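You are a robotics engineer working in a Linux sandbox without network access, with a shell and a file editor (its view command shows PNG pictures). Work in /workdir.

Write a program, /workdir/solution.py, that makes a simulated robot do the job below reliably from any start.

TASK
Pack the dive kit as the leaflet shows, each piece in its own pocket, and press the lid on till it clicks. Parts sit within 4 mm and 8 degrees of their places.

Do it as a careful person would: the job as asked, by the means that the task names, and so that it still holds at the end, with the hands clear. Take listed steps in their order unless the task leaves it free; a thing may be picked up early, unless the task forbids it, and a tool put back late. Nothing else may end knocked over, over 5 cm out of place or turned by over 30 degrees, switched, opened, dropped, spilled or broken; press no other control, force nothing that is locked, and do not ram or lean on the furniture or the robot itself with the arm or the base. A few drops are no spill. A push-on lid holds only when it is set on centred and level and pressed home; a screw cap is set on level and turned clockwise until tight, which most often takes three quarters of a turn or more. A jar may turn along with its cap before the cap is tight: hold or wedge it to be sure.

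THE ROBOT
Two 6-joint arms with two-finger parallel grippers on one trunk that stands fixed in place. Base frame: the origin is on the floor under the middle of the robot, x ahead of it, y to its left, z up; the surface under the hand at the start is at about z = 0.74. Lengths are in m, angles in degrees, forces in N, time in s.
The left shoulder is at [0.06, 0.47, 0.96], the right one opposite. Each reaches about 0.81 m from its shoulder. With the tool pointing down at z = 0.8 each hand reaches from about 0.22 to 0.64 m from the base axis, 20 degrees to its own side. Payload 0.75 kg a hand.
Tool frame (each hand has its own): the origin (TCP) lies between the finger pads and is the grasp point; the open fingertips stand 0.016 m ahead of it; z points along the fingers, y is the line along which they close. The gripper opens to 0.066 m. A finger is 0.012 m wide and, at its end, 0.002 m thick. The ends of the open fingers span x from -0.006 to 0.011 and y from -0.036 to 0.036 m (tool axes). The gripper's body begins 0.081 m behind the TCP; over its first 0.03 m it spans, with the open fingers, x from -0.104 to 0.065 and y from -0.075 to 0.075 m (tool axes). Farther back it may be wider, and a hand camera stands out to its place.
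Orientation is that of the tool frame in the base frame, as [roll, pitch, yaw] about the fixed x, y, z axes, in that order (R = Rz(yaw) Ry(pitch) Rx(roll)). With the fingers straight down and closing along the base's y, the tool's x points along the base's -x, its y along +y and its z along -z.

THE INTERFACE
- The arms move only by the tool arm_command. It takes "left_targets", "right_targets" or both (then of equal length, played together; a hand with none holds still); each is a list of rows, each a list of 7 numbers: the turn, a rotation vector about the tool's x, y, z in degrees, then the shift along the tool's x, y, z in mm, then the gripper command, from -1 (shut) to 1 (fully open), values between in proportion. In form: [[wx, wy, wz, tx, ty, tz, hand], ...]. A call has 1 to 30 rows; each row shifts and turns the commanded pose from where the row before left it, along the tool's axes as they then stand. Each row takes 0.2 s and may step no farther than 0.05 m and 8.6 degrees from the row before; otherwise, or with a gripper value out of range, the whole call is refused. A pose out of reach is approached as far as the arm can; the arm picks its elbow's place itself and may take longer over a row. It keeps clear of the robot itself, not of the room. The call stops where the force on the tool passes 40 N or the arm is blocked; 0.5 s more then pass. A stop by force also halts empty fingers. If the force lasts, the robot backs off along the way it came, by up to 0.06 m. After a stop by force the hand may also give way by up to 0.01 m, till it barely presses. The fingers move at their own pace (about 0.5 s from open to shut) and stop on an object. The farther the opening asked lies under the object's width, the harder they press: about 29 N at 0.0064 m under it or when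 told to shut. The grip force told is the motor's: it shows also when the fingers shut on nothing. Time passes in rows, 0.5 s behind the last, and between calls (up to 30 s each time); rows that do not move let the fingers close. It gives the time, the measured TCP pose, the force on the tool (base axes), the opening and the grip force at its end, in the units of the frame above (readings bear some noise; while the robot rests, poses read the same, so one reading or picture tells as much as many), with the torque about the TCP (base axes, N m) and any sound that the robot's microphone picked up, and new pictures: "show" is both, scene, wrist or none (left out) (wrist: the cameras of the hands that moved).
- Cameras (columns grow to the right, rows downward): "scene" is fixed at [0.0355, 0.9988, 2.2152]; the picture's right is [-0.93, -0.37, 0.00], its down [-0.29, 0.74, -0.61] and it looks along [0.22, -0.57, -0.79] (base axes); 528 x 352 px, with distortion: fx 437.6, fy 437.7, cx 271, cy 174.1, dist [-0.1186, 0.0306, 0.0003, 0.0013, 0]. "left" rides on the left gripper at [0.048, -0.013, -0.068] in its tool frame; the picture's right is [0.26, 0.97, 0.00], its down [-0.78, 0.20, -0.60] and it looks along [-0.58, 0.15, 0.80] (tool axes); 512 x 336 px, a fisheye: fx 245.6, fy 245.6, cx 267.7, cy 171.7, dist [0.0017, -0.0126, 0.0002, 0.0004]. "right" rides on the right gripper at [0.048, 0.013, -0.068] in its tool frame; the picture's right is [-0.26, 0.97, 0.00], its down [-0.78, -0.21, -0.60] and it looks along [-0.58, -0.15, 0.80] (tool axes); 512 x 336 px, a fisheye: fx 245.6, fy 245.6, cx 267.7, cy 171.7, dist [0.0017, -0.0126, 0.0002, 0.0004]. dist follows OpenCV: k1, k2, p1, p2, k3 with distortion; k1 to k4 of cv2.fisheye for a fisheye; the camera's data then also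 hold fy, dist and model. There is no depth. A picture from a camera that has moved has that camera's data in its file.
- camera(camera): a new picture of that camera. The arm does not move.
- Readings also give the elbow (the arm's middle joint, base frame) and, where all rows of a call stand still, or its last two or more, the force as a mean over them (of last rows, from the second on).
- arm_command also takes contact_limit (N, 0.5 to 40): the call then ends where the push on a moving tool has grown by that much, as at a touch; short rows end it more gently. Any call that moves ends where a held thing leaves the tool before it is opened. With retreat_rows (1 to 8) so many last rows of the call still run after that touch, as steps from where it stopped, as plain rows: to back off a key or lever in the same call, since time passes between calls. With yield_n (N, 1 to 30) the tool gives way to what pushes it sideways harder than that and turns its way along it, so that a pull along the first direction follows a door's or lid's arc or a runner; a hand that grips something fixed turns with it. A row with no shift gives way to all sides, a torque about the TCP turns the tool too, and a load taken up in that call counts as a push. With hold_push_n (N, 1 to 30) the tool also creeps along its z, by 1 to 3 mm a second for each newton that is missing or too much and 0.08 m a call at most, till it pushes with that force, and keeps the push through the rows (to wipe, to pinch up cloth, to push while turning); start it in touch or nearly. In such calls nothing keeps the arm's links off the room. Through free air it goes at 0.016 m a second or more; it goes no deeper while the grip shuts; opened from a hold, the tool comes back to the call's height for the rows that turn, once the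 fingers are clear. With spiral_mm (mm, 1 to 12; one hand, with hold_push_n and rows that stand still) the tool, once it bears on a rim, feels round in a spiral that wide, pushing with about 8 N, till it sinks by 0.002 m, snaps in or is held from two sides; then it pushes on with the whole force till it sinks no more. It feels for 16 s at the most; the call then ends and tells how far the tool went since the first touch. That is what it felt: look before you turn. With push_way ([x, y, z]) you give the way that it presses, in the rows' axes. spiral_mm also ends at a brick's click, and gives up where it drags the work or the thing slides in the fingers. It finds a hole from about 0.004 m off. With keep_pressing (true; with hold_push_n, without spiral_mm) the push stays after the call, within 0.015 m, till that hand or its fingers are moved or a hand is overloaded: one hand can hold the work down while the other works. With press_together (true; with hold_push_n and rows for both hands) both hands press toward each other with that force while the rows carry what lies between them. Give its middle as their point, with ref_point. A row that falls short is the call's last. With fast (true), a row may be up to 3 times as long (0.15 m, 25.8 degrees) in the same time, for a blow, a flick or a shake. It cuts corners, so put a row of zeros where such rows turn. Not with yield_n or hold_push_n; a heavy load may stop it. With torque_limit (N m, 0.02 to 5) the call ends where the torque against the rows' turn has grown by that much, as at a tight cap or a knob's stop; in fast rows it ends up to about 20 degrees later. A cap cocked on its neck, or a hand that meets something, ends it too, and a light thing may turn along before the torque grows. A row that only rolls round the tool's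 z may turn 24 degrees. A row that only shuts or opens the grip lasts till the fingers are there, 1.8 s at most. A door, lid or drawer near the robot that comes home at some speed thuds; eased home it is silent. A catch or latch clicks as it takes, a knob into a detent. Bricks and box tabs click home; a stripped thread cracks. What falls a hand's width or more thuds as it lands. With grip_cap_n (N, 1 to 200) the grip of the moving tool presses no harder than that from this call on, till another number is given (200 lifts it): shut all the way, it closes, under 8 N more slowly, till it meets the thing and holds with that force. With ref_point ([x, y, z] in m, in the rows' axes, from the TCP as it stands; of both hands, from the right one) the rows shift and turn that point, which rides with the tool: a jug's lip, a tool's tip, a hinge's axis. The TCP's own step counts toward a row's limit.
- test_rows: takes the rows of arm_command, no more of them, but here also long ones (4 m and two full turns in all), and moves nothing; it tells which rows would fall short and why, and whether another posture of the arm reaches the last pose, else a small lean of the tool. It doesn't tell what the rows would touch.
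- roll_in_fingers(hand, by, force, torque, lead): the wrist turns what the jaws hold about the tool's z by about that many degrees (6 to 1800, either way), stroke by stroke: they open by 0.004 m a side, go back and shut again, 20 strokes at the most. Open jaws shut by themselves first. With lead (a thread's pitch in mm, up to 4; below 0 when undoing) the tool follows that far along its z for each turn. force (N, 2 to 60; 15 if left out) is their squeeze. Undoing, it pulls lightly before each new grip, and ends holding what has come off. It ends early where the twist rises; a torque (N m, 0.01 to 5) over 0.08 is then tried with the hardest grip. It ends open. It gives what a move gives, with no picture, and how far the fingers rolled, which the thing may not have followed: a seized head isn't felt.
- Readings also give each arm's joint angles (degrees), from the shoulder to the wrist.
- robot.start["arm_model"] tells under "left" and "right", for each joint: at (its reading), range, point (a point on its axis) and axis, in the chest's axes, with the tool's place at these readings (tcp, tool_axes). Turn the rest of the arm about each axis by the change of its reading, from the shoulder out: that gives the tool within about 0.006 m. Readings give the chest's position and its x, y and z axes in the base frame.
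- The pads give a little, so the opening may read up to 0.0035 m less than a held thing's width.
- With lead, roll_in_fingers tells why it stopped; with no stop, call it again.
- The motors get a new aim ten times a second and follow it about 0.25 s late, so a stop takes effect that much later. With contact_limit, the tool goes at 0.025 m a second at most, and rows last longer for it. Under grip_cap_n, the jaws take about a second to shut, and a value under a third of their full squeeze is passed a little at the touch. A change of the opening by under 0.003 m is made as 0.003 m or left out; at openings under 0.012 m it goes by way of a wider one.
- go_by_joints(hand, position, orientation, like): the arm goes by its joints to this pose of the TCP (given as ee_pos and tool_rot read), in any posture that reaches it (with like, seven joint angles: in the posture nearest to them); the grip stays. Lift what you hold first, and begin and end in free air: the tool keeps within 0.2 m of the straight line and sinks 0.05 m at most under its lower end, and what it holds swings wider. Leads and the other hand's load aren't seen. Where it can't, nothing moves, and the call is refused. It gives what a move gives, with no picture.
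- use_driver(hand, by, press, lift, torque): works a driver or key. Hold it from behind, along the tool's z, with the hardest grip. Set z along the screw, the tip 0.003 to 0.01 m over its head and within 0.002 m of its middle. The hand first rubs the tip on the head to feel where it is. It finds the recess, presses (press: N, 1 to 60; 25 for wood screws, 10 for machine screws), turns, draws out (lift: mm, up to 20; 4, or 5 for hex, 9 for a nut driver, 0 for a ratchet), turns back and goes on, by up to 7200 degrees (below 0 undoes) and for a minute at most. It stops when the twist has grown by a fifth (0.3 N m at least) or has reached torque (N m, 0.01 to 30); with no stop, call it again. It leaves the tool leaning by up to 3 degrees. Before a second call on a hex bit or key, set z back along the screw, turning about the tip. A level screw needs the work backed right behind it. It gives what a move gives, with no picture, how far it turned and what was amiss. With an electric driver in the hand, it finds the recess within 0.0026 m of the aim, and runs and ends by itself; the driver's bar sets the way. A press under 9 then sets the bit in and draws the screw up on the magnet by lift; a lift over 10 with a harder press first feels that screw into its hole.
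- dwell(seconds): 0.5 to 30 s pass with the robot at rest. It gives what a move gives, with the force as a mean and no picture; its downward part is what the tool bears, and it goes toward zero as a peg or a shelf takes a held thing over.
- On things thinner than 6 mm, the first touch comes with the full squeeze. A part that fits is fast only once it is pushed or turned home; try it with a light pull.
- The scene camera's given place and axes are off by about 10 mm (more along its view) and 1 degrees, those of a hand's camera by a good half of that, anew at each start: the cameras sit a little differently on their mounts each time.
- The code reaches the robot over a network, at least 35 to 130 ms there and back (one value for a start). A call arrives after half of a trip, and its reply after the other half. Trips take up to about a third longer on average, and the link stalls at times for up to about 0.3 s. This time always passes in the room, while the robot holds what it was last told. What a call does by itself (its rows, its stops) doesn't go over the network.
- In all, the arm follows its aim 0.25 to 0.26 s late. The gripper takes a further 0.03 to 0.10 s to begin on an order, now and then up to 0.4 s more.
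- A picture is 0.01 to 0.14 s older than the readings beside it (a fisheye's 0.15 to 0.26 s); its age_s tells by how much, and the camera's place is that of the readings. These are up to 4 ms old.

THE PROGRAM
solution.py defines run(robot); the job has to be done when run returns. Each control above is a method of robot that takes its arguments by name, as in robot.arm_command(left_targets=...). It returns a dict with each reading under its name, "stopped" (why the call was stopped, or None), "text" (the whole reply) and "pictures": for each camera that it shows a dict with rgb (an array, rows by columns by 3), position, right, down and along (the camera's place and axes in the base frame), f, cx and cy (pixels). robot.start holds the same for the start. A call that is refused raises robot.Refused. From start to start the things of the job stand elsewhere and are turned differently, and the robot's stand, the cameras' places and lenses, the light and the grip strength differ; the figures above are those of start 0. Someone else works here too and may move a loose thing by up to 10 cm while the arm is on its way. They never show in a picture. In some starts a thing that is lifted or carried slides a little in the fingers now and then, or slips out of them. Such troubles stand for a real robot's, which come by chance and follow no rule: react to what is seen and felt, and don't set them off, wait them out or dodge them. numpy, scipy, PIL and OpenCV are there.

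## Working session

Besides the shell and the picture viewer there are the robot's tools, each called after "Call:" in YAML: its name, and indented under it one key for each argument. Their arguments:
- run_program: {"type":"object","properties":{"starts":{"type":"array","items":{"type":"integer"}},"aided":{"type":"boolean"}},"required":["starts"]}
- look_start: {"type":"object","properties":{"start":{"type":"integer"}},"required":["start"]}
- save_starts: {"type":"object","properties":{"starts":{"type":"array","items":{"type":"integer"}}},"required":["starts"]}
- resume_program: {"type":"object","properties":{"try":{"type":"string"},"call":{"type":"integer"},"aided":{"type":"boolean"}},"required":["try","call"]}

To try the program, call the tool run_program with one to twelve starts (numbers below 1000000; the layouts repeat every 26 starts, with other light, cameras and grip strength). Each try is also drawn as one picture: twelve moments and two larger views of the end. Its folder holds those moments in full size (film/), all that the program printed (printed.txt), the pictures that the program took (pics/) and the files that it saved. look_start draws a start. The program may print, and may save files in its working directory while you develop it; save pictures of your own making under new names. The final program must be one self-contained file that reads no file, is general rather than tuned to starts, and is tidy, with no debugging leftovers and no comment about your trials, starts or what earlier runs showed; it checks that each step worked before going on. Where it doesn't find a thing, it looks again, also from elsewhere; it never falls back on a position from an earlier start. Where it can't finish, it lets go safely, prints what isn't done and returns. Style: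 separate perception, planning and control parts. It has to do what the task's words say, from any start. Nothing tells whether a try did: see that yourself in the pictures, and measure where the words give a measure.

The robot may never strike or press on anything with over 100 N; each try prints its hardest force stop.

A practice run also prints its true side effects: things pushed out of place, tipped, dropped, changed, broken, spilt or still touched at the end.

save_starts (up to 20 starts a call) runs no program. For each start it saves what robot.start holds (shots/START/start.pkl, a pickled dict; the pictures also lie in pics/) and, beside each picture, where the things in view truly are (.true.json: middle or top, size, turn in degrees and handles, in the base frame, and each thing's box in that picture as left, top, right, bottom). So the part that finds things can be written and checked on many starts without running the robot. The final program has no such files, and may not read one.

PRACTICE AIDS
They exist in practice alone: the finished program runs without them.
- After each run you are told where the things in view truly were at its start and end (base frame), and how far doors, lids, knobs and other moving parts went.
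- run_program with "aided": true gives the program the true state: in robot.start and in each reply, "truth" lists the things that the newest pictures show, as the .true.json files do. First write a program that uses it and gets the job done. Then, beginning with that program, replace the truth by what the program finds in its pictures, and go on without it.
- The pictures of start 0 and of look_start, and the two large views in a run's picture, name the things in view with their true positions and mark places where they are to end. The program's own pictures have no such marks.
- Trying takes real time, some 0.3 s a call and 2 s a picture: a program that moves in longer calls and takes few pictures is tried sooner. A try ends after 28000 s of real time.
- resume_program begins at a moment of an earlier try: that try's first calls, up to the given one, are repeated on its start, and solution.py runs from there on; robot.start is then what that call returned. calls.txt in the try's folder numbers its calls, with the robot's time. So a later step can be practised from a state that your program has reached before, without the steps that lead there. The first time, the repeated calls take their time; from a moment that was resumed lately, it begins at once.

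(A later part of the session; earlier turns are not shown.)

```bash
cd /workdir; cat src/30_vision.py src/34_calibration.py
```

```text
# ======================================================================
# Perception: pictures and the fitting of shapes to their edges
# ======================================================================

HUES = {YELLOW: (48, 16), GREEN: (148, 28), BLUE: (220, 18), RED: (357, 12),
        PURPLE: (280, 28), ORANGE: (27, 12)}


def tone_match(colour, tone):
    """How well colours, relative to the grey of the work board, fit a tone: 0 to 1."""
    high, low = colour.max(-1), colour.min(-1)
    saturation = (high - low) / (high + 0.08)
    if tone == DARK:
        return ramp(high, 0.72, 0.5) * ramp(high - low, 0.3, 0.18)
    if tone == WHITE:
        return ramp(low, 0.5, 0.85) * ramp(saturation, 0.26, 0.16)
    if tone == SILVER:
        return ramp(low, 0.35, 0.6) * ramp(saturation, 0.3, 0.2)
    if tone not in HUES:
        return np.full(high.shape, 0.5)
    red, green, blue = np.moveaxis(colour, -1, 0)
    hue = np.degrees(np.arctan2(np.sqrt(3) * (green - blue), 2 * red - green - blue))
    centre, width = HUES[tone]
    vivid = ramp(saturation, 0.42, 0.55) if tone == BLUE else ramp(saturation, 0.25, 0.45)
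    return ramp(np.abs(wrap(hue - centre)), 1.4 * width, 0.8 * width) * vivid


def tones_match(colour, tones):
    """tone_match with one tone for each row of colours."""
    result = np.empty(colour.shape[:-1])
    for tone in np.unique(tones):
        result[tones == tone] = tone_match(colour[tones == tone], tone)
    return result


class Lens:
    """A hand camera's fisheye projection."""

    def __init__(self, picture):
        self.focal = np.array([picture['f'], picture['fy']])
        self.centre = np.array([picture['cx'], picture['cy']])
        self.distortion = np.array(picture['dist'])
        height, width = picture['rgb'].shape[:2]
        self.size = np.array([width, height])
        self.grid = self.rays(np.dstack(np.meshgrid(np.arange(width), np.arange(height))))
        lit = (picture['rgb'].max(2) > 8).astype(np.uint8)
        radius = norm(self.grid[..., :2])
        rim = np.quantile(radius[lit > 0], 0.997)
        self.field = cv2.erode((radius < rim).astype(np.uint8), np.ones((7, 7)), borderValue=0) > 0

    def stretch(self, angle):
        return 1 + np.polyval(np.append(self.distortion[::-1], 0), angle * angle)

    def pixels(self, points):
        side = norm(points[..., :2]) + 1e-9
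        angle = np.arctan2(side, points[..., 2])
        scale = angle * self.stretch(angle) / side
        return self.centre + self.focal * points[..., :2] * scale[..., None]

    def rays(self, pixels):
        flat = (pixels - self.centre) / self.focal
        bent = angle = norm(flat) + 1e-9
        for _ in range(6):
            angle = bent / self.stretch(angle)
        return np.concatenate([flat * (np.sin(angle) / bent)[..., None],
                               np.cos(angle)[..., None]], -1)

    def within(self, pixels, mask):
        column, row = np.moveaxis(np.clip(pixels.round().astype(int), 0, self.size - 1), -1, 0)
        return mask[row, column]

    def cover(self, shape, placed, margin):
        """The pixels that a shape, at a pose in the camera's frame, covers."""
        covered = np.zeros(self.size[::-1], np.uint8)
        into_shape = inverse(placed)
        far = carry(into_shape, self.grid[1::3, 1::3].reshape(-1, 3) * 1000.0)
        coarse = shape.blocks(into_shape[:3, 3], far, 0.0).reshape(self.grid[1::3, 1::3].shape[:2])
        coarse = np.kron(coarse, np.ones((3, 3), np.uint8))[:self.size[1], :self.size[0]]
        covered[:coarse.shape[0], :coarse.shape[1]] = coarse
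        return cv2.dilate(covered, cv2.getStructuringElement(cv2.MORPH_ELLIPSE, (2 * margin + 1,) * 2)) > 0


class View:
    """One picture with the camera's pose, the joint readings and the usable pixels."""

    def __init__(self, rgb, lens, camera, clear, joints=None):
        self.lens, self.camera, self.joints = lens, camera, joints
        self.clear = clear
        self.colour = rgb / self.neutral_grey(rgb)

    def neutral_grey(self, rgb):
        """The commonest pale, unsaturated colour, as a reference for exposure and colour cast."""
        colours = rgb[::3, ::3][self.clear[::3, ::3]].astype(np.float32)
        high = colours.max(1)
        pale = (high - colours.min(1) < 0.17 * high) & (high > 0.6 * np.quantile(high, 0.8))
        return np.median(colours[pale] if pale.sum() > 300 else colours, 0) + 1.0

    def pixels(self, points):
        return self.lens.pixels(carry(inverse(self.camera), points))

    def usable(self, pixels):
        return self.lens.within(pixels, self.clear)

    def sample(self, pixels, image=None):
        flat = pixels.astype(np.float32).reshape(-1, 2)
        grid = np.resize(flat, (len(flat) // 1000 + 1, 1000, 2))
        values = cv2.remap(self.colour if image is None else image, grid, None, cv2.INTER_LINEAR)
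        return values.reshape(1000 * len(grid), -1)[:len(flat)].reshape(pixels.shape[:-1] + (-1,))

    @cached_property
    def background(self):
        """How pale the surroundings of each pixel are."""
        pale = np.where(self.clear, self.colour.min(2), 1.0)
        return cv2.medianBlur(np.clip(128 * pale, 0, 255).astype(np.uint8), 81) / np.float32(128)


def hidden(view, points, others, margin=0.0):
    """Which points the others, pairs of a body and its pose, hide from the camera."""
    eye = view.camera[:3, 3]
    result = np.zeros(len(points), bool)
    for body, placed in others:
        near = norm(np.cross(unit(points - eye), placed[:3, 3] - eye)) < body.extent + 2
        if near.any():
            into_body = inverse(placed)
            result[near] |= body.blocks(carry(into_body, eye), carry(into_body, points[near]), margin)
    return result


@dataclass
class Matches:
    """Contour points, each with the plane through the camera in which its edge was seen."""
    point: np.ndarray
    plane: np.ndarray
    weight: np.ndarray
    worth: np.ndarray       # what each point counts for the fit's quality
    expected: float         # the worth of all points that ought to show
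    whole: float            # and of all that would with nothing in the way

    def residuals(self, view, placed):
        """Distances from the seen edges in pixels, and their change with a nudge of the pose."""
        points = carry(placed, self.point)
        sight = points - view.camera[:3, 3]
        slope = self.plane @ view.camera[:3, :3].T * (view.lens.focal[0] / norm(sight))[:, None]
        turning = np.radians(np.cross(points - placed[:3, 3], slope))
        return dot(sight, slope), np.hstack([slope, turning])


def match_edges(view, shape, placed, reach, others=()):
    """Look for each contour point's edge within reach pixels across it."""
    eye = carry(inverse(placed), view.camera[:3, 3])
    contour = shape.contour(eye, placed[2, :3])
    points = carry(placed, contour.point)
    length = norm(np.cross(contour.tangent, unit(contour.point - eye)))
    whole = length[contour.certain].sum()
    shown = view.usable(view.pixels(points)) & ~hidden(view, points, others) & (contour.certain | (reach <= 3))
    contour, length = contour[shown], length[shown]
    if not shown.any():
        return Matches(contour.point, contour.point, length, length, 0.0, whole)
    seen_from = inverse(view.camera) @ placed
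    points = carry(seen_from, contour.point)
    pixel_size = norm(points)[:, None] / view.lens.focal[0]
    outward = contour.outward @ seen_from[:3, :3].T * pixel_size
    tangent = contour.tangent @ seen_from[:3, :3].T * pixel_size
    centre = view.lens.pixels(points)
    across = view.lens.pixels(points + outward) - centre
    along = unit(view.lens.pixels(points + tangent) - centre)
    steps = np.arange(-reach - 1.5, reach + 1.51, 0.5)
    line = centre[:, None] + across[:, None] * steps[:, None]
    profile = view.sample(line[:, :, None] + along[:, None, None] * np.arange(-1, 2)[:, None]).mean(2)
    contrast = norm(profile[:, 2:] - profile[:, :-2])
    peak, before, after = contrast[:, 2:-2], contrast[:, 1:-3], contrast[:, 3:-1]
    fitting = tones_match(profile, contour.tone)
    toned = fitting[:, :-6] * (1 - 0.6 * fitting[:, 6:])
    toned[~contour.certain | (contour.tone == ANY)] = 0.5
    dim = contour.tone == DIM
    toned[dim] = ramp((profile[dim, 5:-1] - profile[dim, 1:-5]).mean(-1), 0.0, 0.1) - 0.1
    strength = ramp(peak, 0.02, 0.2) ** 0.5 * (0.1 + toned) * ((peak >= before) & (peak > after))
    strength *= view.usable(line[:, 3:-3])
    best = (strength * np.exp(-(steps[3:-3] / reach) ** 2)).argmax(1)
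    peak, before, after, strength = (values[np.arange(len(best)), best]
                                     for values in (peak, before, after, strength))
    offset = steps[3:-3][best] + 0.25 * (before - after) / np.minimum(before - 2 * peak + after, -1e-6)
    plane = unit(np.cross(tangent, points + outward * offset[:, None]))
    found = strength > 0.1
    weight = ramp(strength, 0.0, 0.5) * np.where(contour.certain, 1.0, 0.4) * length
    worth = ramp(strength, 0.1, 0.25) * contour.certain * length
    return Matches(contour.point[found], plane[found], weight[found], worth[found],
                   length[contour.certain].sum(), whole)


@dataclass
class Fit:
    pose: np.ndarray
    information: np.ndarray     # what the pictures alone tell about a nudge of the pose
    quality: float              # share of the visible contour that lies on fitting edges
    shown: float                # share of the contour that is visible
    support: float              # number of visible contour points

    @property
    def evidence(self):
        """How much more of the views this fit explains than chance would."""
        return self.support * (self.quality - 0.3)


def strongest(fits):
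    return max([Fit(np.eye(4), np.zeros((6, 6)), 0.0, 0.0, 0.0), *fits], key=lambda fit: fit.evidence)


LOOSE = spread(15, 15, 15, 15, 15, 15)
SHIFT_ONLY = spread(0.3, 0.3, 0.3, 0.01, 0.01, 0.01)
CAMERA_PLAY = 0.9


def adjust(matches, placed, reach, prior, anchor):
    """The pose that best suits pairs of matches and their view; stray edges count ever less."""
    weight = np.concatenate([match.weight for match, _ in matches])
    for scale in (0.6 * reach, 0.4 * reach, 0.25 * reach):
        residual, slope = map(np.concatenate, zip(*(
            match.residuals(view, placed) for match, view in matches)))
        trusted = slope.T * (weight / (1 + (residual / scale) ** 2))
        information = trusted @ slope
        step = -np.linalg.solve(information + prior,
                                trusted @ residual + prior @ twist_between(anchor, placed))
        placed = nudge(placed, step)
    close = ramp(np.abs(residual + slope @ step), 1.3, 0.7)
    agreeing = close @ np.concatenate([match.worth for match, _ in matches])
    expected, whole = np.sum([(match.expected, match.whole) for match, _ in matches], 0)
    return Fit(placed, information, agreeing / (expected + 3.0), expected / (whole + 1e-9), expected)


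def fit_shape(shape, guess, views, reaches=(8, 5, 3, 2, 2), prior=LOOSE, others=(), anchor=None):
    """Move a shape until its contours lie on the edges in the views; prior ties it to anchor.

    Of several views, each may give way a little, as the cameras' places are not known exactly.
    """
    placed, anchor = guess, guess if anchor is None else anchor
    eased = [copy.copy(view) for view in views]
    for reach in reaches:
        matches = [(match_edges(view, shape, placed, reach, others), view) for view in eased]
        fit = adjust(matches, placed, reach, prior, anchor)
        placed = fit.pose
        for (match, view), given in zip(matches, views) if len(views) > 1 and reach <= 5 else ():
            alone = adjust([(match, view)], placed, reach, SHIFT_ONLY, placed).pose
            shift = (view.camera - given.camera + placed - alone)[:3, 3]
            view.camera = pose(shift * CAMERA_PLAY / max(norm(shift), CAMERA_PLAY)) @ given.camera
    return fit


def score_poses(shape, candidates, shifts, views, width, others=()):
    """Share of the contour that has a fitting edge within width mm, for each pose and shift."""
    agreeing, expected = np.zeros((2, len(candidates), len(shifts)))
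    for view, (index, placed) in itertools.product(views, enumerate(candidates)):
        contour = shape.contour(carry(inverse(placed), view.camera[:3, 3]), placed[2, :3])
        contour = contour[contour.certain]
        contour = contour[::len(contour.point) // 70 + 1]
        if not len(contour.point):
            continue
        points = carry(placed, contour.point)[:, None] + shifts
        across = (contour.outward @ placed[:3, :3].T * width)[:, None]
        pixels = view.pixels(np.stack([points - across, points + across], 1))
        seen = view.usable(pixels).all(1) & ~hidden(view, points[:, len(shifts) // 2], others)[:, None]
        colour = view.sample(pixels)
        fitting = tones_match(colour, contour.tone)
        edge = ramp(norm(colour[:, 0] - colour[:, 1]), 0.05, 0.35)
        agreeing[index] += (seen * edge * fitting[:, 0] * (1 - 0.5 * fitting[:, 1])).sum(0)
        expected[index] += seen.sum(0)
    return agreeing / (expected + 12.0)


def level_shifts(reach, step):
    steps = np.arange(-int(reach / step), int(reach / step) + 1) * step
    return at_height(np.dstack(np.meshgrid(steps, steps)).reshape(-1, 2), 0)


def best_guesses(shape, candidates, shifts, views, width, count, others=(), allowed=True):
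    """The most promising of the shifted candidates that are not alike, as pairs of score and pose."""
    scores = allowed * score_poses(shape, candidates, shifts, views, width, others)
    guesses, scores = pose(shifts[scores.argmax(1)]) @ np.array(candidates), scores.max(1)
    chosen = []
    while len(chosen) < count and scores.max() >= 0:
        chosen.append((scores.max(), guesses[scores.argmax()]))
        distances, angles = gap(chosen[-1][1], guesses)
        scores[(distances < 2 * width) & (angles < 10)] = -1.0
    return chosen


# ======================================================================
# Perception: finding the case and calibrating the arms on it
# ======================================================================

def find_mount(lens, nominal, pictures):
    """The camera's pose in the tool frame, from pictures of the fingers at known openings."""
    seen = [(View(rgb, lens, np.eye(4), lens.field), fingertips(opening)) for rgb, opening in pictures]
    anchor = tool = inverse(nominal)
    prior = spread(5, 5, 5, 0.7, 0.7, 0.7)
    for reach in (30, 20, 12, 8, 5, 3, 2):
        matches = [(match_edges(view, shape, tool, reach), view) for view, shape in seen]
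        tool = adjust(matches, tool, reach, prior, anchor).pose
    return inverse(tool)


def find_case(view):
    """Search a view for a dark rectangle in an orange rim, and fit the case to it."""
    cell, centre = 5.0, view.camera[:3, 3] * (1, 1, 0) + (0, 0, FOAM_TOP)
    grid = centre + level_shifts(500, cell)
    pixels = view.pixels(grid).reshape(2 * (int(np.sqrt(len(grid))),) + (2,))
    colour, usable = view.sample(pixels), view.usable(pixels)
    orange, dark = (np.float32(tone_match(colour, tone) * usable) for tone in (ORANGE, DARK))
    near = level_shifts(200, cell).reshape(81, 81, 3)
    guesses = []
    for yaw in range(0, 180, 10):
        outside = (np.abs(near @ about(Z_AXIS, yaw)[:3, :3]) - CASE.high)[..., :2].max(-1)
        ring, inside = np.exp(-(outside / 15) ** 2), 0.2 * (outside < -15)
        score = cv2.filter2D(orange, -1, ring - 3 * inside) + cv2.filter2D(dark, -1, inside)
        guesses.append((score.max(), pose(grid[score.argmax()], (0, 0, yaw))))
    guesses.sort(key=lambda guess: -guess[0])
    return max((acquire_case(view, guess @ about(Z_AXIS, turn))
                for _, guess in guesses[:3] for turn in (0, 180)), key=lambda fit: fit.quality)


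def acquire_case(view, guess):
    """Fit the case in a view whose camera pose may be some degrees off."""
    fit = fit_shape(CASE, guess, [view])
    if fit.quality < 0.8:
        candidates = [nudge(guess, (0, 0, rise, 0, 0, turn))
                      for rise in (-16, 0, 16) for turn in (-6, -3, 0, 3, 6)]
        for _, start in best_guesses(CASE, candidates, level_shifts(40, 4), [view], 4, 4):
            fit = max(fit, fit_shape(CASE, start, [view], (10, 8, 6, 4, 3, 2, 2)),
                      key=lambda other: other.quality)
    return fit


class Sighting:
    """Where a hand's camera saw the case at given joint readings."""

    ARM_SCATTER = np.diag(np.square([0.3, 0.3, 0.3, 0.08, 0.08, 0.08]))

    def __init__(self, view, fit):
        self.joints = view.joints
        self.seen = inverse(view.camera) @ fit.pose
        covariance = np.linalg.inv(fit.information + LOOSE) + self.ARM_SCATTER
        self.whiten = np.linalg.inv(np.linalg.cholesky(covariance))


ERROR_SIZES = np.array([3.0] * 6 + [6.0] * 3 + [0.5] * 3 + [1.5] * 3 + [0.5] * 3)


def set_errors(kinematics, errors):
    """Joint zero offsets, then the twists of the arm's stand and of the hand on its wrist."""
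    shoulder = pose(kinematics.shoulder)
    kinematics.offsets = errors[:6]
    kinematics.stand = nudge(shoulder, errors[6:12]) @ inverse(shoulder)
    kinematics.flange = nudge(np.eye(4), errors[12:])


def calibrate(arms, case):
    """Fit each arm's errors so that all its sightings put the case at one level pose.

    Returns that pose and how far the sightings stay from it, in standard deviations.
    """
    def place(values):
        x, y, yaw = values[:3]
        return nudge(case, (x, y, 0, 0, 0, yaw))

    def misfits(values):
        result = []
        for arm, errors in zip(arms, values[3:].reshape(len(arms), -1)):
            set_errors(arm.kinematics, errors)
            joints, seen, whiten = (np.array([getattr(sighting, name) for sighting in arm.sightings])
                                    for name in ('joints', 'seen', 'whiten'))
            twists = twist_between(place(values), arm.kinematics.tool(joints) @ arm.mount @ seen)
            result.append(np.einsum('nij,nj->ni', whiten, twists))
        return np.concatenate(result)

    sizes = np.concatenate([(100.0, 100.0, 20.0), np.tile(ERROR_SIZES, len(arms))])
    values = least_squares(lambda values: np.append(misfits(values), values / sizes),
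                           np.zeros(len(sizes)), x_scale=sizes, loss='soft_l1', f_scale=2.0).x
    return place(values), norm(misfits(values)) / np.sqrt(6)
```

```bash
cd /workdir; cat src/36_parts.py
```

```text
# ======================================================================
# Perception: the parts on the table
# ======================================================================

SURE, FOUND, GONE = 0.76, 0.58, 0.3     # fit qualities at which a part is there, likely there, or not
LEVEL = spread(8, 8, 0.5, 0.3, 0.3, 10)
RESTING = spread(6, 6, 3, 6, 6, 10)
ANY_WAY_UP = pose(turn=Rotation.random(500, random_state=0).as_rotvec(degrees=True))


def needed(kind):
    return 1 if kind is LID else len(POCKETS[kind.name])


def telltale(view, pixels, tone, levels):
    """How much the pixels look like a part of a tone, and unlike the tops at these levels.

    Pale parts have dark patches too. The foam is dark; the rack and the screw block are white.
    """
    colour = view.sample(pixels)
    if tone in HUES:
        return tone_match(colour, tone)
    dark = tone_match(colour, DARK) * (levels <= BOARD_TOP if tone != DARK else levels < FOAM_TOP)
    if tone == DARK:
        return dark
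    brighter = colour.min(-1) - view.sample(pixels, view.background)[..., 0]
    pale = tone_match(colour, WHITE) * ((levels <= BOARD_TOP) | (levels >= FOAM_TOP))
    return np.maximum(ramp(brighter, 0.1, 0.25) * pale, dark)


class Bench:
    """What is known about the things on the table."""

    def __init__(self, case):
        self.frame = self.case = case       # the case has a little play in its fixture
        self.leaflet = (LEAFLET_ROOM, case)
        self.parts = []
        self.lost = []                      # where parts were before they went missing
        self.blocked = []                   # places where a part could not be put down

    def screens(self, but=None):
        """All that stands on the table, as pairs of a body and its pose."""
        return ([(body, self.frame) for body in (CRADLE, RACK, SCREW_BLOCK)]
                + [(CASE, self.case), self.leaflet]
                + [(part.kind.shape, part.pose) for part in self.parts if part is not but])

    def obstacles(self, but=None):
        return ([(body, self.frame) for body in (TABLE, BOARD, SIDE_WALL)] + [(TRUNK, np.eye(4))]
                + self.screens(but))

    def level(self, points):
        """Height of the top, or the floor of the pocket or slot, that lies under each point."""
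        local = carry(inverse(self.frame), points)[..., :2]
        height = np.zeros(local.shape[:-1])
        pockets = itertools.chain(*POCKETS.values())
        for body, hollows in ((TABLE, ()), (BOARD, ()), (SCREW_BLOCK, ()), (RACK, SLOTS), (CASE, pockets)):
            over = ((local > body.low[:2]) & (local < body.high[:2])).all(-1)
            height[over] = body.high[2]
            for hollow in hollows if over.any() else ():
                height[hollow.holds(local)] -= hollow.depth
        return FOAM_TOP + height

    def hover(self, shape, placed):
        """How far a shape is above the tops under it, at a pose or a stack of poses."""
        centres, radii = shape.balls
        points = carry(placed, centres)
        return (points[..., 2] - radii - self.level(points)).min(-1)

    def of_kind(self, kind):
        return [part for part in self.parts if part.kind is kind]

    def missing(self):
        """The kinds that are not all accounted for, those that are easiest to tell first."""
        kinds = [kind for kind in (LID, *KIT) if len(self.of_kind(kind)) < needed(kind)]
        return sorted(kinds, key=lambda kind: (kind.tone not in HUES, -kind.shape.size.prod()))

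    def best_views(self, views, point, but=None, count=3):
        """The nearest of the views that show a place."""
        around = point + level_shifts(15, 15)
        screens = self.screens(but)
        worth = [(view.usable(view.pixels(around)) & ~hidden(view, around, screens)).mean() ** 2
                 / norm(view.camera[:3, 3] - point) for view in views]
        return [views[index] for index in np.argsort(worth)[::-1][:count] if worth[index] > 0.2 * max(worth)]

    def find_leaflet(self, views):
        candidates = self.frame @ pose((50, 210, TABLE_TOP - FOAM_TOP)) @ about(Z_AXIS, np.arange(-24, 25, 4))
        others = [(CASE, self.case)]
        fit = max((fit_shape(LEAFLET, guess, views, (12, 8, 5, 3, 2), LEVEL, others)
                   for _, guess in best_guesses(LEAFLET, candidates, level_shifts(110, 7), views[::2], 7, 2, others)),
                  key=lambda fit: fit.quality)
        if fit.quality > FOUND:
            self.leaflet = (LEAFLET, fit.pose)
        return fit.quality > FOUND

    def ground(self, cell, height):
        """A grid of points at a height over the tops, and which of them are clear of all known things."""
        xs, ys = (np.arange(low, high, cell) for low, high in TABLE_SPAN.T)
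        points = carry(self.frame, at_height(np.dstack(np.meshgrid(xs, ys)).reshape(-1, 2), -1.0))
        over_case = CASE.distance(carry(inverse(self.case), points)) < 0
        points[:, 2] = np.where(over_case, FOAM_TOP, self.level(points)) + height
        free = np.all([body.distance(carry(inverse(placed), points)) > 3 for body, placed in self.screens()], 0)
        return points, free, (len(ys), len(xs))

    def open_ground(self, cell, height):
        points, free, _ = self.ground(cell, height)
        return points[free & (points[:, 2] <= BOARD_TOP + height)]

    def likely_spots(self, kind, views, height, count=8, cell=4.0):
        """Places at a height where the views agree on something of the kind's tone that is not yet known."""
        points, free, size = self.ground(cell, height)
        screens = self.screens()
        votes, voters = np.zeros((2, len(points)))
        for view in views:
            eye = view.camera[:3, 3]
            near = np.flatnonzero(free & (norm(points - eye) < 550))
            if not len(near):
                continue
            pixels = view.pixels(points[near])
            weight = view.usable(pixels) * ramp(norm(points[near] - eye), 550, 200)
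            vote = weight * telltale(view, pixels, kind.tone, points[near, 2] - height)
            sights = points[near[vote > 0]] - eye
            behind = eye + sights * (1 - (height - 2) / sights[:, 2:])
            weight[vote > 0] *= ~hidden(view, behind, screens, 2.0)
            votes[near] += vote * (weight > 0)
            voters[near] += weight
        share = cv2.GaussianBlur((votes / (voters + 0.2)).reshape(size), (0, 0), (3 + 0.15 * kind.grips[0].width) / cell)
        peaks = np.flatnonzero((share == cv2.dilate(share, np.ones((9, 9)))) & (share > 0.15))
        return list(points[peaks[np.argsort(-share.flat[peaks])[:count]]])

    def slot_spots(self):
        """Places over the rack's slots in which nothing is known to stand."""
        spots = carry(self.frame, [(slot.x, slot.y, RACK.high[2] + 8) for slot in SLOTS])
        return [spot for spot in spots if all(norm(part.pose[:3, 3] - spot) > 15 for part in self.parts)]

    def resting_poses(self, kind, spot, rests):
        """The rests, turned every way, on each top about a spot."""
        levels = self.level(spot + level_shifts(12, 6))
        low = levels <= BOARD_TOP
        levels[low] = levels[low].sum() / max(low.sum(), 1)
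        poses = []
        for level, rest in itertools.product(np.unique(levels), rests):
            period = 360 / kind.folds if abs(rest[2, 2]) > 0.9 else 360
            turns = about(Z_AXIS, np.arange(0, period, 7.5 if kind.shape.extent > 50 else 15))
            poses += list(pose((*spot[:2], level - kind.shape.bottom(rest))) @ turns @ rest)
        return np.array(poses)

    def tipped_poses(self, shape, placed):
        """A pose tipped every way, as over an edge, and let down till it touches."""
        tips = [(0, 0, 0, *(tilt * np.array(way)), turn) for tilt in (12, 25)
                for way in circle(2, sides=8) for turn in (-8, 8)]
        poses = nudge(placed, tips)
        poses[:, 2, 3] -= self.hover(shape, poses)
        return poses

    def levelled(self, kind, placed):
        """The nearest pose in which the part lies flat on a top, if there is one."""
        up = kind.nearest_up(placed)
        flat = nudge(placed, (0, 0, 0, *unit(np.cross(up, Z_AXIS)) * angle_between(up, Z_AXIS)))
        drop = self.hover(kind.shape, flat)
        return raised(flat, -drop) if angle_between(up, Z_AXIS) < 14 and abs(drop) < 6 else None

    def fit_resting(self, kind, guess, views, but=None, reaches=(8, 5, 3, 2, 2)):
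        """Fit a part freely, then flat on its top, which stands unless it suits the views worse."""
        others = self.screens(but)
        fit = fit_shape(kind.shape, guess, views, reaches, RESTING, others)
        flat = self.levelled(kind, fit.pose)
        if flat is not None:
            level = fit_shape(kind.shape, flat, views, (3, 2, 2), LEVEL, others)
            if level.quality > fit.quality - 0.06:
                return level
        return fit

    def judged(self, kind, fit, but=None):
        """A fit with less quality if the part would float, topple, stick in something or lie oddly."""
        placed, balls = fit.pose, kind.shape.balls
        others = [(part.kind.shape, part.pose) for part in self.parts if part is not but]
        room = min(clearance(placed[None], balls, others, 5.0)[0], self.hover(kind.shape, placed))
        propped = (np.ptp(self.level(carry(placed, balls[0]))) > 0
                   or clearance(placed[None], balls, self.screens(but), 5.0)[0] < 3)
        askew = 0.0 if propped else ramp(angle_between(kind.nearest_up(placed), Z_AXIS), 5, 10)
        perched = kind.shape.bottom(placed) > BOARD_TOP + 11 and any(
            body.distance(carry(inverse(self.frame), placed[:3, 3] - 25 * Z_AXIS)) < 0
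            for body in (RACK, SCREW_BLOCK))
        slotted = (any(slot.holds(carry(inverse(self.frame), placed[:3, 3])) for slot in SLOTS)
                   and abs(placed[2, 1]) < 0.2)
        odd = kind.nearest_up(placed, usual=True)[2] < 0.8
        pocketed = CASE.distance(carry(inverse(self.case), placed[:3, 3])) < 10
        faults = ramp(room, 2, 10) + ramp(room, -2, -8) + askew + ramp(fit.shown, 0.5, 0.2) * (not pocketed)
        return replace(fit, quality=fit.quality - 0.3 * faults - 0.15 * (perched and not slotted) - 0.08 * odd)

    def best_fit(self, kind, guesses, views, but=None):
        """Of the fits from some guesses, the one that explains most of the views."""
        return strongest(self.judged(kind, self.fit_resting(kind, guess, views, but), but) for guess in guesses)

    def identify(self, kind, spot, views, but=None, thorough=False):
        """The best fit of a kind about a spot; thorough also tries odd ways to lie."""
        views = self.best_views(views, spot, but)
        others, shape = self.screens(but), kind.shape

        def best_of(candidates, reach, count):
            shifts = level_shifts(reach, 3)
            heights = shape.bottom(candidates)[:, None] - self.level(candidates[:, None, :3, 3] + shifts)
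            guesses = best_guesses(shape, candidates, shifts, views, 3, count, others, np.abs(heights - 2) < 11)
            return self.best_fit(kind, [guess for score, guess in guesses if score > 0.1], views, but)

        rests = kind.rests if thorough else kind.rests[:kind.usual_rests]
        reach = 45 if shape.extent > 50 else 12 + 0.4 * shape.extent
        best = best_of(self.resting_poses(kind, spot, rests), reach, 2 + 2 * len(rests))
        if 0.25 < best.quality < 0.8 and kind is not LID:
            best = strongest([best, best_of(self.tipped_poses(shape, best.pose), 9, 4)])
        if thorough and views and best.quality < 0.65 and kind is not LID:
            poses = pose(spot) @ ANY_WAY_UP
            poses[:, 2, 3] -= self.hover(shape, poses)
            best = strongest([best, best_of(poses, 15, 8)])
        return best

    def search(self, views, extra_spots=(), thorough=False):
        """Look for all that is missing."""
        for kind in self.missing() if views else ():
            ranked = itertools.zip_longest(*(self.likely_spots(kind, views, height) for height in kind.probes))
            spots = [spot for spot in itertools.chain(*ranked) if spot is not None][:5 if thorough else 12]
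            slots = self.slot_spots() if kind.shape.size[1] < 12 and not thorough else []
            wanted, fits = needed(kind) - len(self.of_kind(kind)), []
            for spot in [*extra_spots, *slots, *spots]:
                if not any(kind.shape.distance(carry(inverse(fit.pose), spot)) < 4 for fit in fits):
                    fits = self.distinct([*fits, self.identify(kind, spot, views, thorough=thorough)])
                if sum(fit.quality > SURE for fit in fits) >= wanted:
                    break
            self.parts += [Part(kind, fit.pose, quality=fit.quality) for fit in fits[:wanted]]

    def distinct(self, fits):
        """The good fits, best first, without those at the place of a better one or of a known part."""
        places, kept = [part.pose[:3, 3] for part in self.parts], []
        for fit in sorted(fits, key=lambda fit: -fit.quality):
            if fit.quality > FOUND and all(norm(place - fit.pose[:3, 3]) > 10 for place in places):
                places.append(fit.pose[:3, 3])
                kept.append(fit)
        return kept

    def forget(self, part):
        self.parts.remove(part)
        self.lost.append(part.pose[:3, 3])

    def review(self, views, centre, but=None, radius=170.0):
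        """Refit the loose parts about a place, and forget those that the views show to be gone."""
        for part in list(self.parts):
            place = part.pose[:3, 3]
            if part.packed or part is but or norm(place - centre) > radius + part.kind.shape.extent:
                continue
            near = [view for view in views if norm(view.camera[:3, 3] - place) < 400]
            near = self.best_views(near, place, part)
            if near:
                fit = self.fit_resting(part.kind, part.pose, near, part, (5, 3, 2, 2))
                if fit.quality < GONE and fit.shown > 0.5:
                    self.forget(part)
                elif len(near) > 1 and self.judged(part.kind, fit, part).quality > max(FOUND, part.quality - 0.1):
                    part.pose = fit.pose

    def remeasure(self, part, views):
        """Fit a part afresh to near views; tells whether it is there."""
        kind, views = part.kind, self.best_views(views, part.pose[:3, 3], part)
        if not views:
            return False
        fit = self.best_fit(kind, [part.pose], views, part)
        if fit.quality < 0.85:
            other = self.identify(kind, part.pose[:3, 3], views, part, thorough=fit.quality < FOUND)
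            fit = other if other.evidence > 1.05 * fit.evidence else fit
        fit = strongest([fit, self.best_fit(kind, [fit.pose @ flip for flip in kind.flips], views, part)])
        if fit.quality > FOUND - 0.05:
            part.pose, part.quality = fit.pose, fit.quality
        return fit.quality > FOUND - 0.05

    def confirm(self, part, view):
        """Correct a part's pose a little by one view; tells whether it is still there."""
        fit = fit_shape(part.kind.shape, part.pose, [view], (6, 4, 3, 2, 2),
                        spread(1.5, 1.5, 0.6, 1, 1, 2), self.screens(part))
        there = fit.quality > 0.4 and gap(part.pose, fit.pose)[0] < 5
        if there:
            part.pose = fit.pose
        return there

    def refit_case(self, views):
        others = [(part.kind.shape, part.pose) for part in self.parts]
        fit = fit_shape(CASE, self.case, views, (4, 3, 2, 2), spread(1, 1, 0.7, 0.2, 0.2, 0.3), others)
        return fit.pose if fit.quality > 0.45 else self.case

    def mouth(self, seat):
        """A point just over the pocket of a seat."""
        return carry(self.case, (*seat[:2, 3], 6.0))

    def fit_at_seat(self, part, seat, views):
        """Fit a part that ought to be at a seat, a pose in the case's frame."""
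        case = self.refit_case(views)
        seats = case @ seat @ part.kind.twins
        others = [(body, case if body is CASE else placed) for body, placed in self.screens(part)]
        fit = fit_shape(part.kind.shape, seats[gap(seats, part.pose)[1].argmin()], views, (6, 4, 3, 2, 2),
                        spread(1, 1, 1.5, 2, 2, 2), others)
        return replace(fit, pose=self.case @ inverse(case) @ fit.pose)

    def is_at_seat(self, kind, placed, seat):
        seats = self.case @ seat @ kind.twins
        offset = (placed - seats[0])[:3, 3]
        return (norm(offset[:2]) < 3.2 and offset[2] < 3.0 and gap(seats, placed)[1].min() < 11
                and angle_between(placed[:3, 2], Z_AXIS) < 6.5)

    def lean(self, part, seat):
        """How far the place where a packed part is gripped lies to the side of where it ought to."""
        middle = part.kind.grips[0].middle
        return (carry(part.pose, middle) - carry(self.case @ seat, middle)) * (1, 1, 0)

    def check_plainly(self, part, seat, views):
        """Note a part as packed if the views plainly show it so."""
        fit = self.fit_at_seat(part, seat, views)
        if fit.quality > 0.72 and fit.shown > 0.15 and self.is_at_seat(part.kind, fit.pose, seat):
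            part.pose, part.packed = fit.pose, True

    def settle_doubt(self, part, seat, views):
        """Weigh a part's seat against other ways to lie there, and note whether it is packed."""
        fit = self.fit_at_seat(part, seat, views)
        other = self.identify(part.kind, fit.pose[:3, 3], views, part, thorough=fit.quality < 0.45)
        if other.quality > max(FOUND, fit.quality + 0.05) and other.evidence > 1.2 * fit.evidence:
            fit = other
        part.pose, part.packed = fit.pose, fit.quality > GONE and self.is_at_seat(part.kind, fit.pose, seat)


def edges_have_left(shape, old, new, before, after):
    """Whether the edges that a move from an old to a new pose would shift are gone from their pixels.

    The poses are in the camera's frame; before and after are views of that camera.
    """
    contour, lens = shape.contour(inverse(old)[:3, 3]), after.lens
    start, end = (lens.pixels(carry(placed, contour.point)) for placed in (old, new))
    across = unit(lens.pixels(carry(old, contour.point + 0.3 * contour.outward)) - start)
    line = start[:, None] + across[:, None] * np.arange(-4, 4.1, 0.5)[:, None]
    then, now = (norm(colour[:, 2:] - colour[:, :-2]) for colour in (before.sample(line), after.sample(line)))
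    peak = 3 + then[:, 3:-3].argmax(1)
    then, now = (np.take_along_axis(values, peak[:, None] + np.arange(-3, 4), 1) for values in (then, now))
    telling = ((np.abs(dot(end - start, across)) > 1.5) & after.usable(line).all(1)
               & (then[:, 3] > np.maximum(0.08, then.max(1) - 1e-6)))
    stayed = now[:, 2:5].max(1) > np.maximum(0.03, now.max(1) - 1e-6)
    return (telling & ~stayed).sum() > 2 + 1.2 * (telling & stayed).sum()


def fit_in_pinch(part, view, tips, skew):
    """The pose of a part that fingers, shutting askew about a point, may have turned towards square."""
    guesses = pose(tips) @ about(Z_AXIS, np.linspace(0, skew, 4)) @ pose(-tips) @ part.pose
    return max((fit_shape(part.kind.shape, guess, [view], prior=spread(3, 3, 1, 2, 2, 5)) for guess in guesses),
               key=lambda fit: fit.quality).pose


def fit_in_hand(shape, view, tool, grasp, earlier):
    """The fit of a held part, and whether it has slid since an earlier view.

    The grasp is the tool's pose in the part's frame at that time.
    """
    believed = tool @ inverse(grasp)
    steady = fit_shape(shape, believed, [view], (5, 4, 3, 2, 2), spread(0.8, 0.5, 0.6, 1, 1.2, 1, axes=tool))
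    if steady.quality > 0.85:
        return steady, False
    swings = tool @ pose(TIP, np.outer(np.arange(-48, 49, 6), Y_AXIS)) @ pose(-TIP) @ inverse(grasp)
    slides = level_shifts(16, 2)[:, (0, 2, 1)] @ tool[:3, :3].T
    guesses = [believed] + [guess for _, guess in best_guesses(shape, swings, slides, [view], 2, 3)]
    prior = spread(5, 0.6, 5, 1.5, 8, 1.5, axes=tool)

    def merit(fit):
        """A fit's quality, less for a long slide, above all an upward one, and nil off the fingers."""
        pinched = carry(inverse(fit.pose) @ tool, TIP - 3 * Z_AXIS)
        slide = carry(tool, TIP - 3 * Z_AXIS) - carry(believed, pinched)
        unlikely = 0.004 * norm(slide) + 0.015 * max(slide[2] - 4, 0) + 0.002 * gap(believed, fit.pose)[1]
        return (fit.quality - unlikely) * (shape.distance(pinched) < 2)

    slid = max((fit_shape(shape, guess, [view], prior=prior) for guess in guesses), key=merit)
    old, new = inverse(view.camera) @ np.array([believed, slid.pose])
    if merit(slid) > max(steady.quality + 0.08, 0.42) and edges_have_left(shape, old, new, earlier, view):
        return slid, True
    return steady, False
```

```bash
cd /workdir; cat src/64_worker.py
```

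```text
# ======================================================================
# Control: looking, picking and placing
# ======================================================================

@dataclass
class Hold:
    """A part in a hand."""
    part: Part
    arm: Arm
    width: float
    grasp: np.ndarray       # the tool's pose in the part's frame, as taken or as last slid to
    view: View              # of the part in that grasp
    origin: np.ndarray      # the tool's pose when it took the part
    square: bool            # whether the fingers lie flat on the part


class Worker:
    """Moves one arm at a time among the things on the table."""

    LOOK_OUTS = [(500, 0), (500, 160), (500, -160), (380, 0)]

    def __init__(self, robot):
        self.arms = [Arm(robot, side) for side in ('left', 'right')]
        self.bench = Bench(pose((*self.LOOK_OUTS[0], FOAM_TOP), (0, 0, -90)))
        self.active, self.hold = None, None
        self.surveyed_from = []

    def travel(self, arm, joints, opening=None, show=False):
        """Go round all known things to some joint values, with the other arm parked."""
        if self.active not in (None, arm):
            self.park()
        self.active = arm
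        obstacles = self.bench.obstacles(self.hold and self.hold.part)
        centres, radii = gripper_balls(opening or arm.opening)
        if opening:
            if clearance(arm.tool[None], (centres, radii), obstacles)[0] < 8:
                arm.rise(30)
            arm.grip = opening
        if self.hold:
            held, sizes = self.hold.part.kind.shape.balls
            centres, radii = np.vstack([centres, carry(inverse(self.hold.grasp), held)]), np.append(radii, sizes)
        route = plan_route(arm.kinematics, arm.joints, joints, (centres, radii), obstacles)
        arm.follow(route, rest=3 if show else 0, show=show)
        return arm.view() if show else None

    def hover(self, arm, tool, opening=None):
        """Go to just above a tool pose and look."""
        joints = arm.kinematics.joints(tool)
        if np.isnan(joints).any():
            raise Setback('the place is out of reach')
        view = self.travel(arm, joints, opening, show=True)
        arm.go_by_joints(arm.command)
        return view

    def park(self):
        if self.active:
            self.travel(self.active, self.active.home, FULL_OPENING)
            self.active = None

    def tour(self, arm, stops):
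        """Views from those of the stops that the arm gets to."""
        stops = list(stops)
        while stops:
            nearest = np.abs(np.array(stops) - arm.joints).max(1).argmin()
            try:
                yield self.travel(arm, stops.pop(nearest), FULL_OPENING, show=True)
            except Setback as setback:
                self.recover(setback)

    def get_ready(self):
        """Calibrate the cameras and the arms, and find the case; returns the views of it."""
        for arm in self.arms:
            arm.go_by_joints(arm.home)
            pictures = []
            for opening in (16.0, 40.0, FULL_OPENING):
                arm.set_grip(opening, show=True)
                pictures.append((arm.reply['pictures'][arm.side]['rgb'], arm.opening))
            arm.mount, arm.finger_masks = find_mount(arm.lens, arm.mount, pictures), {}
        taken = [(arm, view) for arm in self.arms for view in self.sight_case(arm)]
        case, misfits = calibrate(self.arms, self.bench.case)
        for arm, some in zip(self.arms, np.split(misfits, [len(self.arms[0].sightings)])):
            arm.sightings = [sighting for sighting, misfit in zip(arm.sightings, some)
                             if misfit < max(3.0, 2.5 * np.median(some))]
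        self.bench = Bench(calibrate(self.arms, case)[0])
        for arm, view in taken:
            view.camera = arm.kinematics.tool(view.joints) @ arm.mount
        return [view for _, view in taken]

    def sight_case(self, arm):
        """Look out for the case, then see it from many postures of one arm."""
        def note(view, fit):
            if fit.quality > 0.6:
                arm.sightings.append(Sighting(view, fit))
                level = pose((*fit.pose[:2, 3], FOAM_TOP), (0, 0, heading(fit.pose[:3, 0])))
                self.bench = Bench(calibrate([arm], level)[0])

        for x, y in self.LOOK_OUTS:
            stops = viewpoints(arm, np.array([x, y, FOAM_TOP]), 300, self.bench.obstacles(), 59.0)
            if len(stops) and not arm.sightings:
                upright = arm.kinematics.tool(stops)[:, 2, 2]
                for view in self.tour(arm, [stops[(np.abs(stops[:, 5]) / 90 + 3 * upright).argmin()]]):
                    note(view, find_case(view))
        if not arm.sightings:
            raise Setback('the case is nowhere to be seen')
        target = self.bench.case[:3, 3] - 25 * arm.kinematics.sign * Y_AXIS
        stops = np.vstack([viewpoints(arm, target, distance, self.bench.obstacles(), 59.0, 24.0)
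                           for distance in (170, 230)])
        views = []
        for view in self.tour(arm, stops[most_varied(stops * (3, 3, 2, 1, 1, 0.5), 9)]):
            note(view, acquire_case(view, self.bench.case))
            views.append(view)
        return views

    def survey(self, distance):
        """Views of the whole table, from other places than last time."""
        points = self.bench.open_ground(25.0, 12.0)
        across = carry(inverse(self.bench.frame), points)[:, 0]
        views = []
        for arm, side, count in zip(self.arms, (across < 60, across > -60), (4, 8)):
            targets = points[side][most_varied(points[side], 3 * count)]
            stops = covering_views(arm, points[side], targets, distance, self.bench.obstacles() + [self.ceiling()],
                                   count, self.surveyed_from)
            views += self.tour(arm, stops)
        self.surveyed_from = [view.camera[:3, 3] for view in views]
        return views

    def ceiling(self):
        """A body that stands for whatever may be on the table unseen."""
        return TABLE, raised(self.bench.frame, 60.0)

    def inspect(self, place, radius=20.0, distance=150.0, count=2):
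        """Views of the surroundings of a place, by the arm that is best placed for them."""
        obstacles = self.bench.obstacles() + [self.ceiling()] * bool(self.bench.missing())
        arm = max(self.arms, key=lambda arm: 25 * (arm is self.active) + min(
            60, len(viewpoints(arm, place, 1.25 * distance, obstacles, 33.0))))
        points = place + level_shifts(radius, radius / 3)
        targets = [place] if radius < 50 else place + level_shifts(radius / 2, radius / 2)
        return list(self.tour(arm, covering_views(arm, points, targets, distance, obstacles, count)))

    def pinch(self, part, pickup, confirm=True):
        """Bring the open fingers down round a part and shut them on it."""
        arm, width = pickup.arm, pickup.width
        tool = part.pose @ pickup.tool
        way_up = unit(Z_AXIS - tool[2, 1] * tool[:3, 1])
        view = self.hover(arm, pose(LIFT * way_up) @ tool, pickup.opening)
        if confirm and not self.bench.confirm(part, view):
            raise Setback(f'the {part.kind.name} is not where it was')
        tool = part.pose @ pickup.tool
        for height in (22, 13, 6, 2, 0):
            arm.step_to(pose(height * way_up) @ tool, TIP)
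            if arm.error(pose(height * way_up) @ tool, TIP)[2] < -9:
                raise Setback(f'the fingers met something on their way to the {part.kind.name}')
        arm.settle(tool, TIP, 1.0, 1.5, tries=4)
        arm.set_grip(max(width - 10, 0), show=True)
        if not width - 3.0 < arm.opening < (pickup.opening - 2 if pickup.skew else width + 1.5):
            raise Setback(f'the fingers did not get hold of the {part.kind.name}')

    def steady(self, part, pickup):
        """Shut the fingers on a part and let it go again, which stands it upright."""
        self.pinch(part, pickup, confirm=False)
        pickup.arm.set_grip(pickup.opening)
        pickup.arm.rise(LIFT)

    def pick(self, part, pickup):
        """Take a part and lift it."""
        arm = pickup.arm
        self.pinch(part, pickup)
        if pickup.skew:
            grasp = inverse(fit_in_pinch(part, arm.view(), carry(arm.tool, TIP), pickup.skew)) @ arm.tool
        else:
            grasp = squared_up(inverse(part.pose) @ arm.tool, pickup.tool)
        self.hold = Hold(part, arm, pickup.width, grasp, arm.view(), arm.tool, square=not pickup.skew)
        arm.load = part.kind.weight
        arm.rise(LIFT, show=True)
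        self.check_hold(arm.view())

    def check_hold(self, view):
        """Update the held part's pose from a view; tells whether it has slid in the fingers."""
        hold = self.hold
        if hold.arm.opening < hold.width - 5:
            raise Setback(f'the {hold.part.kind.name} slipped out of the fingers')
        tool = hold.arm.kinematics.tool(view.joints)
        fit, slid = fit_in_hand(hold.part.kind.shape, view, tool, hold.grasp, hold.view)
        hold.part.pose = hold.arm.tool @ inverse(tool) @ fit.pose
        if slid:
            hold.grasp, hold.view = inverse(fit.pose) @ tool, view
        return slid

    def bring_over(self, target):
        """Carry the held part to just above a pose; the view from there, unless the part slid."""
        view = self.hover(self.hold.arm, raised(target @ self.hold.grasp, LIFT))
        return None if self.check_hold(view) else view

    def aim(self, target):
        """The tool pose that puts the held part at a pose, and its snug end in the tool's frame."""
        part, arm = self.hold.part, self.hold.arm
        tool = target @ inverse(part.pose) @ arm.tool
        end = np.append(target[:2, 3], part.kind.shape.bottom(target) + part.kind.lead)
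        return tool, carry(inverse(tool), end)

    def put_down(self, site):
        tool, focus = self.aim(site)
        self.hold.arm.lower(raised(tool, 3.0), focus, 9, 0, 0.4)
        if self.hold.arm.lower(tool, focus, 3, 3, 0.0) > 6:
            self.bench.blocked.append(site[:3, 3])
            raise Setback(f'the {self.hold.part.kind.name} met something on its way down')
        self.hold.part.pose = site
        self.let_go()

    def insert(self, goal, view, offset, patient=True):
        """One try to get the held part down to a pose in the case; tells whether it went in.

        Unless patient, a part that stops short counts as in if it is well past the rim.
        """
        arm, kind = self.hold.arm, self.hold.part.kind
        goal = self.bench.refit_case([view]) @ pose(offset) @ inverse(self.bench.case) @ goal
        tool, focus = self.aim(goal)
        rim = FOAM_TOP - kind.shape.bottom(goal) - kind.lead
        inward = unit((arm.kinematics.shoulder - goal[:3, 3]) * (1, 1, 0))
        arm.clicks = 0
        arm.lower(raised(tool, rim + 4), focus, 6, 0, 0.4)
        for shift in (0.0, 0.7):
            aimed = pose(shift * inward) @ tool
            arm.settle(raised(aimed, rim + 2.5), focus, 0.3, 0.9, tries=14)
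            left = arm.lower(aimed, focus, 4, 6, 0.0)
            on_rim = left > 3.2 and abs(left - rim) < 4
            if not on_rim or arm.clicks:
                break
        if on_rim and kind is not LID:
            arm.feel_for_opening()
            left = arm.lower(tool, focus, 4, 6, 0.0)
            if norm(arm.error(tool, focus)[:2]) > 4:
                return False
        if left > (3.2 if patient else max(3.2, rim - 5)) and not (kind is LID and arm.clicks):
            return False
        if kind.lead:
            arm.settle(raised(tool, left), TIP, 0.5, 3.0, tries=4)
        self.hold.part.pose = goal
        return True

    def let_go(self, rise=True):
        arm = self.hold.arm
        arm.load = 0.0
        arm.follow([arm.joints])
        opening, self.hold = opening_for(max(self.hold.width, arm.opening)), None
        arm.set_grip(opening)
        if rise:
            arm.rise(LIFT, show=True)

    def put_back(self):
        """Set the held part down where it was taken from."""
        arm, part, origin = self.hold.arm, self.hold.part, self.hold.origin
        self.hover(arm, raised(origin, LIFT))
        arm.lower(origin, TIP, 5, 3, 0.0)
        part.pose = arm.tool @ inverse(self.hold.grasp)
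        self.let_go()

    def press_lid(self, arm, lid):
        """With a finger on either side of the handle, press ever harder; tells whether it clicked."""
        arm.set_grip(30.0)
        try:
            tool = raised(arm.tool, lid.pose[2, 3] + LID_PLATE - carry(arm.tool, TIP)[2])
            arm.lower(tool, TIP, 5, 3, 0.0)
            touch = arm.joints
            for push in range(8, 39, 5):
                if not arm.clicks:
                    arm.load = -push
                    arm.send([touch - arm.slack(touch, np.eye(6)[1])] * 4)
            arm.load = 0.0
            arm.rise(LIFT + 15)
        except Setback as setback:
            self.recover(setback)
        return arm.clicks > 0

    def recover(self, setback):
        print(f'Setback: {setback}')
        for _ in range(3 * (self.active is not None)):
            try:
                return self.get_clear()
            except Setback as further:
                print(f'Setback: {further}')

    def get_clear(self):
        """Get the hand clear of the work and find out what it holds."""
        arm, hold = self.active, self.hold
        arm.load = max(arm.load, 0.0)
        arm.relax()
        if hold:
            arm.set_grip(arm.grip)
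            hold.part.pose = arm.tool @ inverse(hold.grasp)
            if arm.opening < hold.width - 5:
                hold.part.pose[2, 3] = self.bench.level(hold.part.pose[None, :3, 3])[0] + 10
                self.bench.forget(hold.part)
                self.hold, arm.load = None, 0.0
        elif arm.grip < arm.opening - 2:
            arm.set_grip(opening_for(arm.opening))
        if carry(arm.tool, TIP)[2] < FOAM_TOP + 50:
            arm.rise(LIFT)
```

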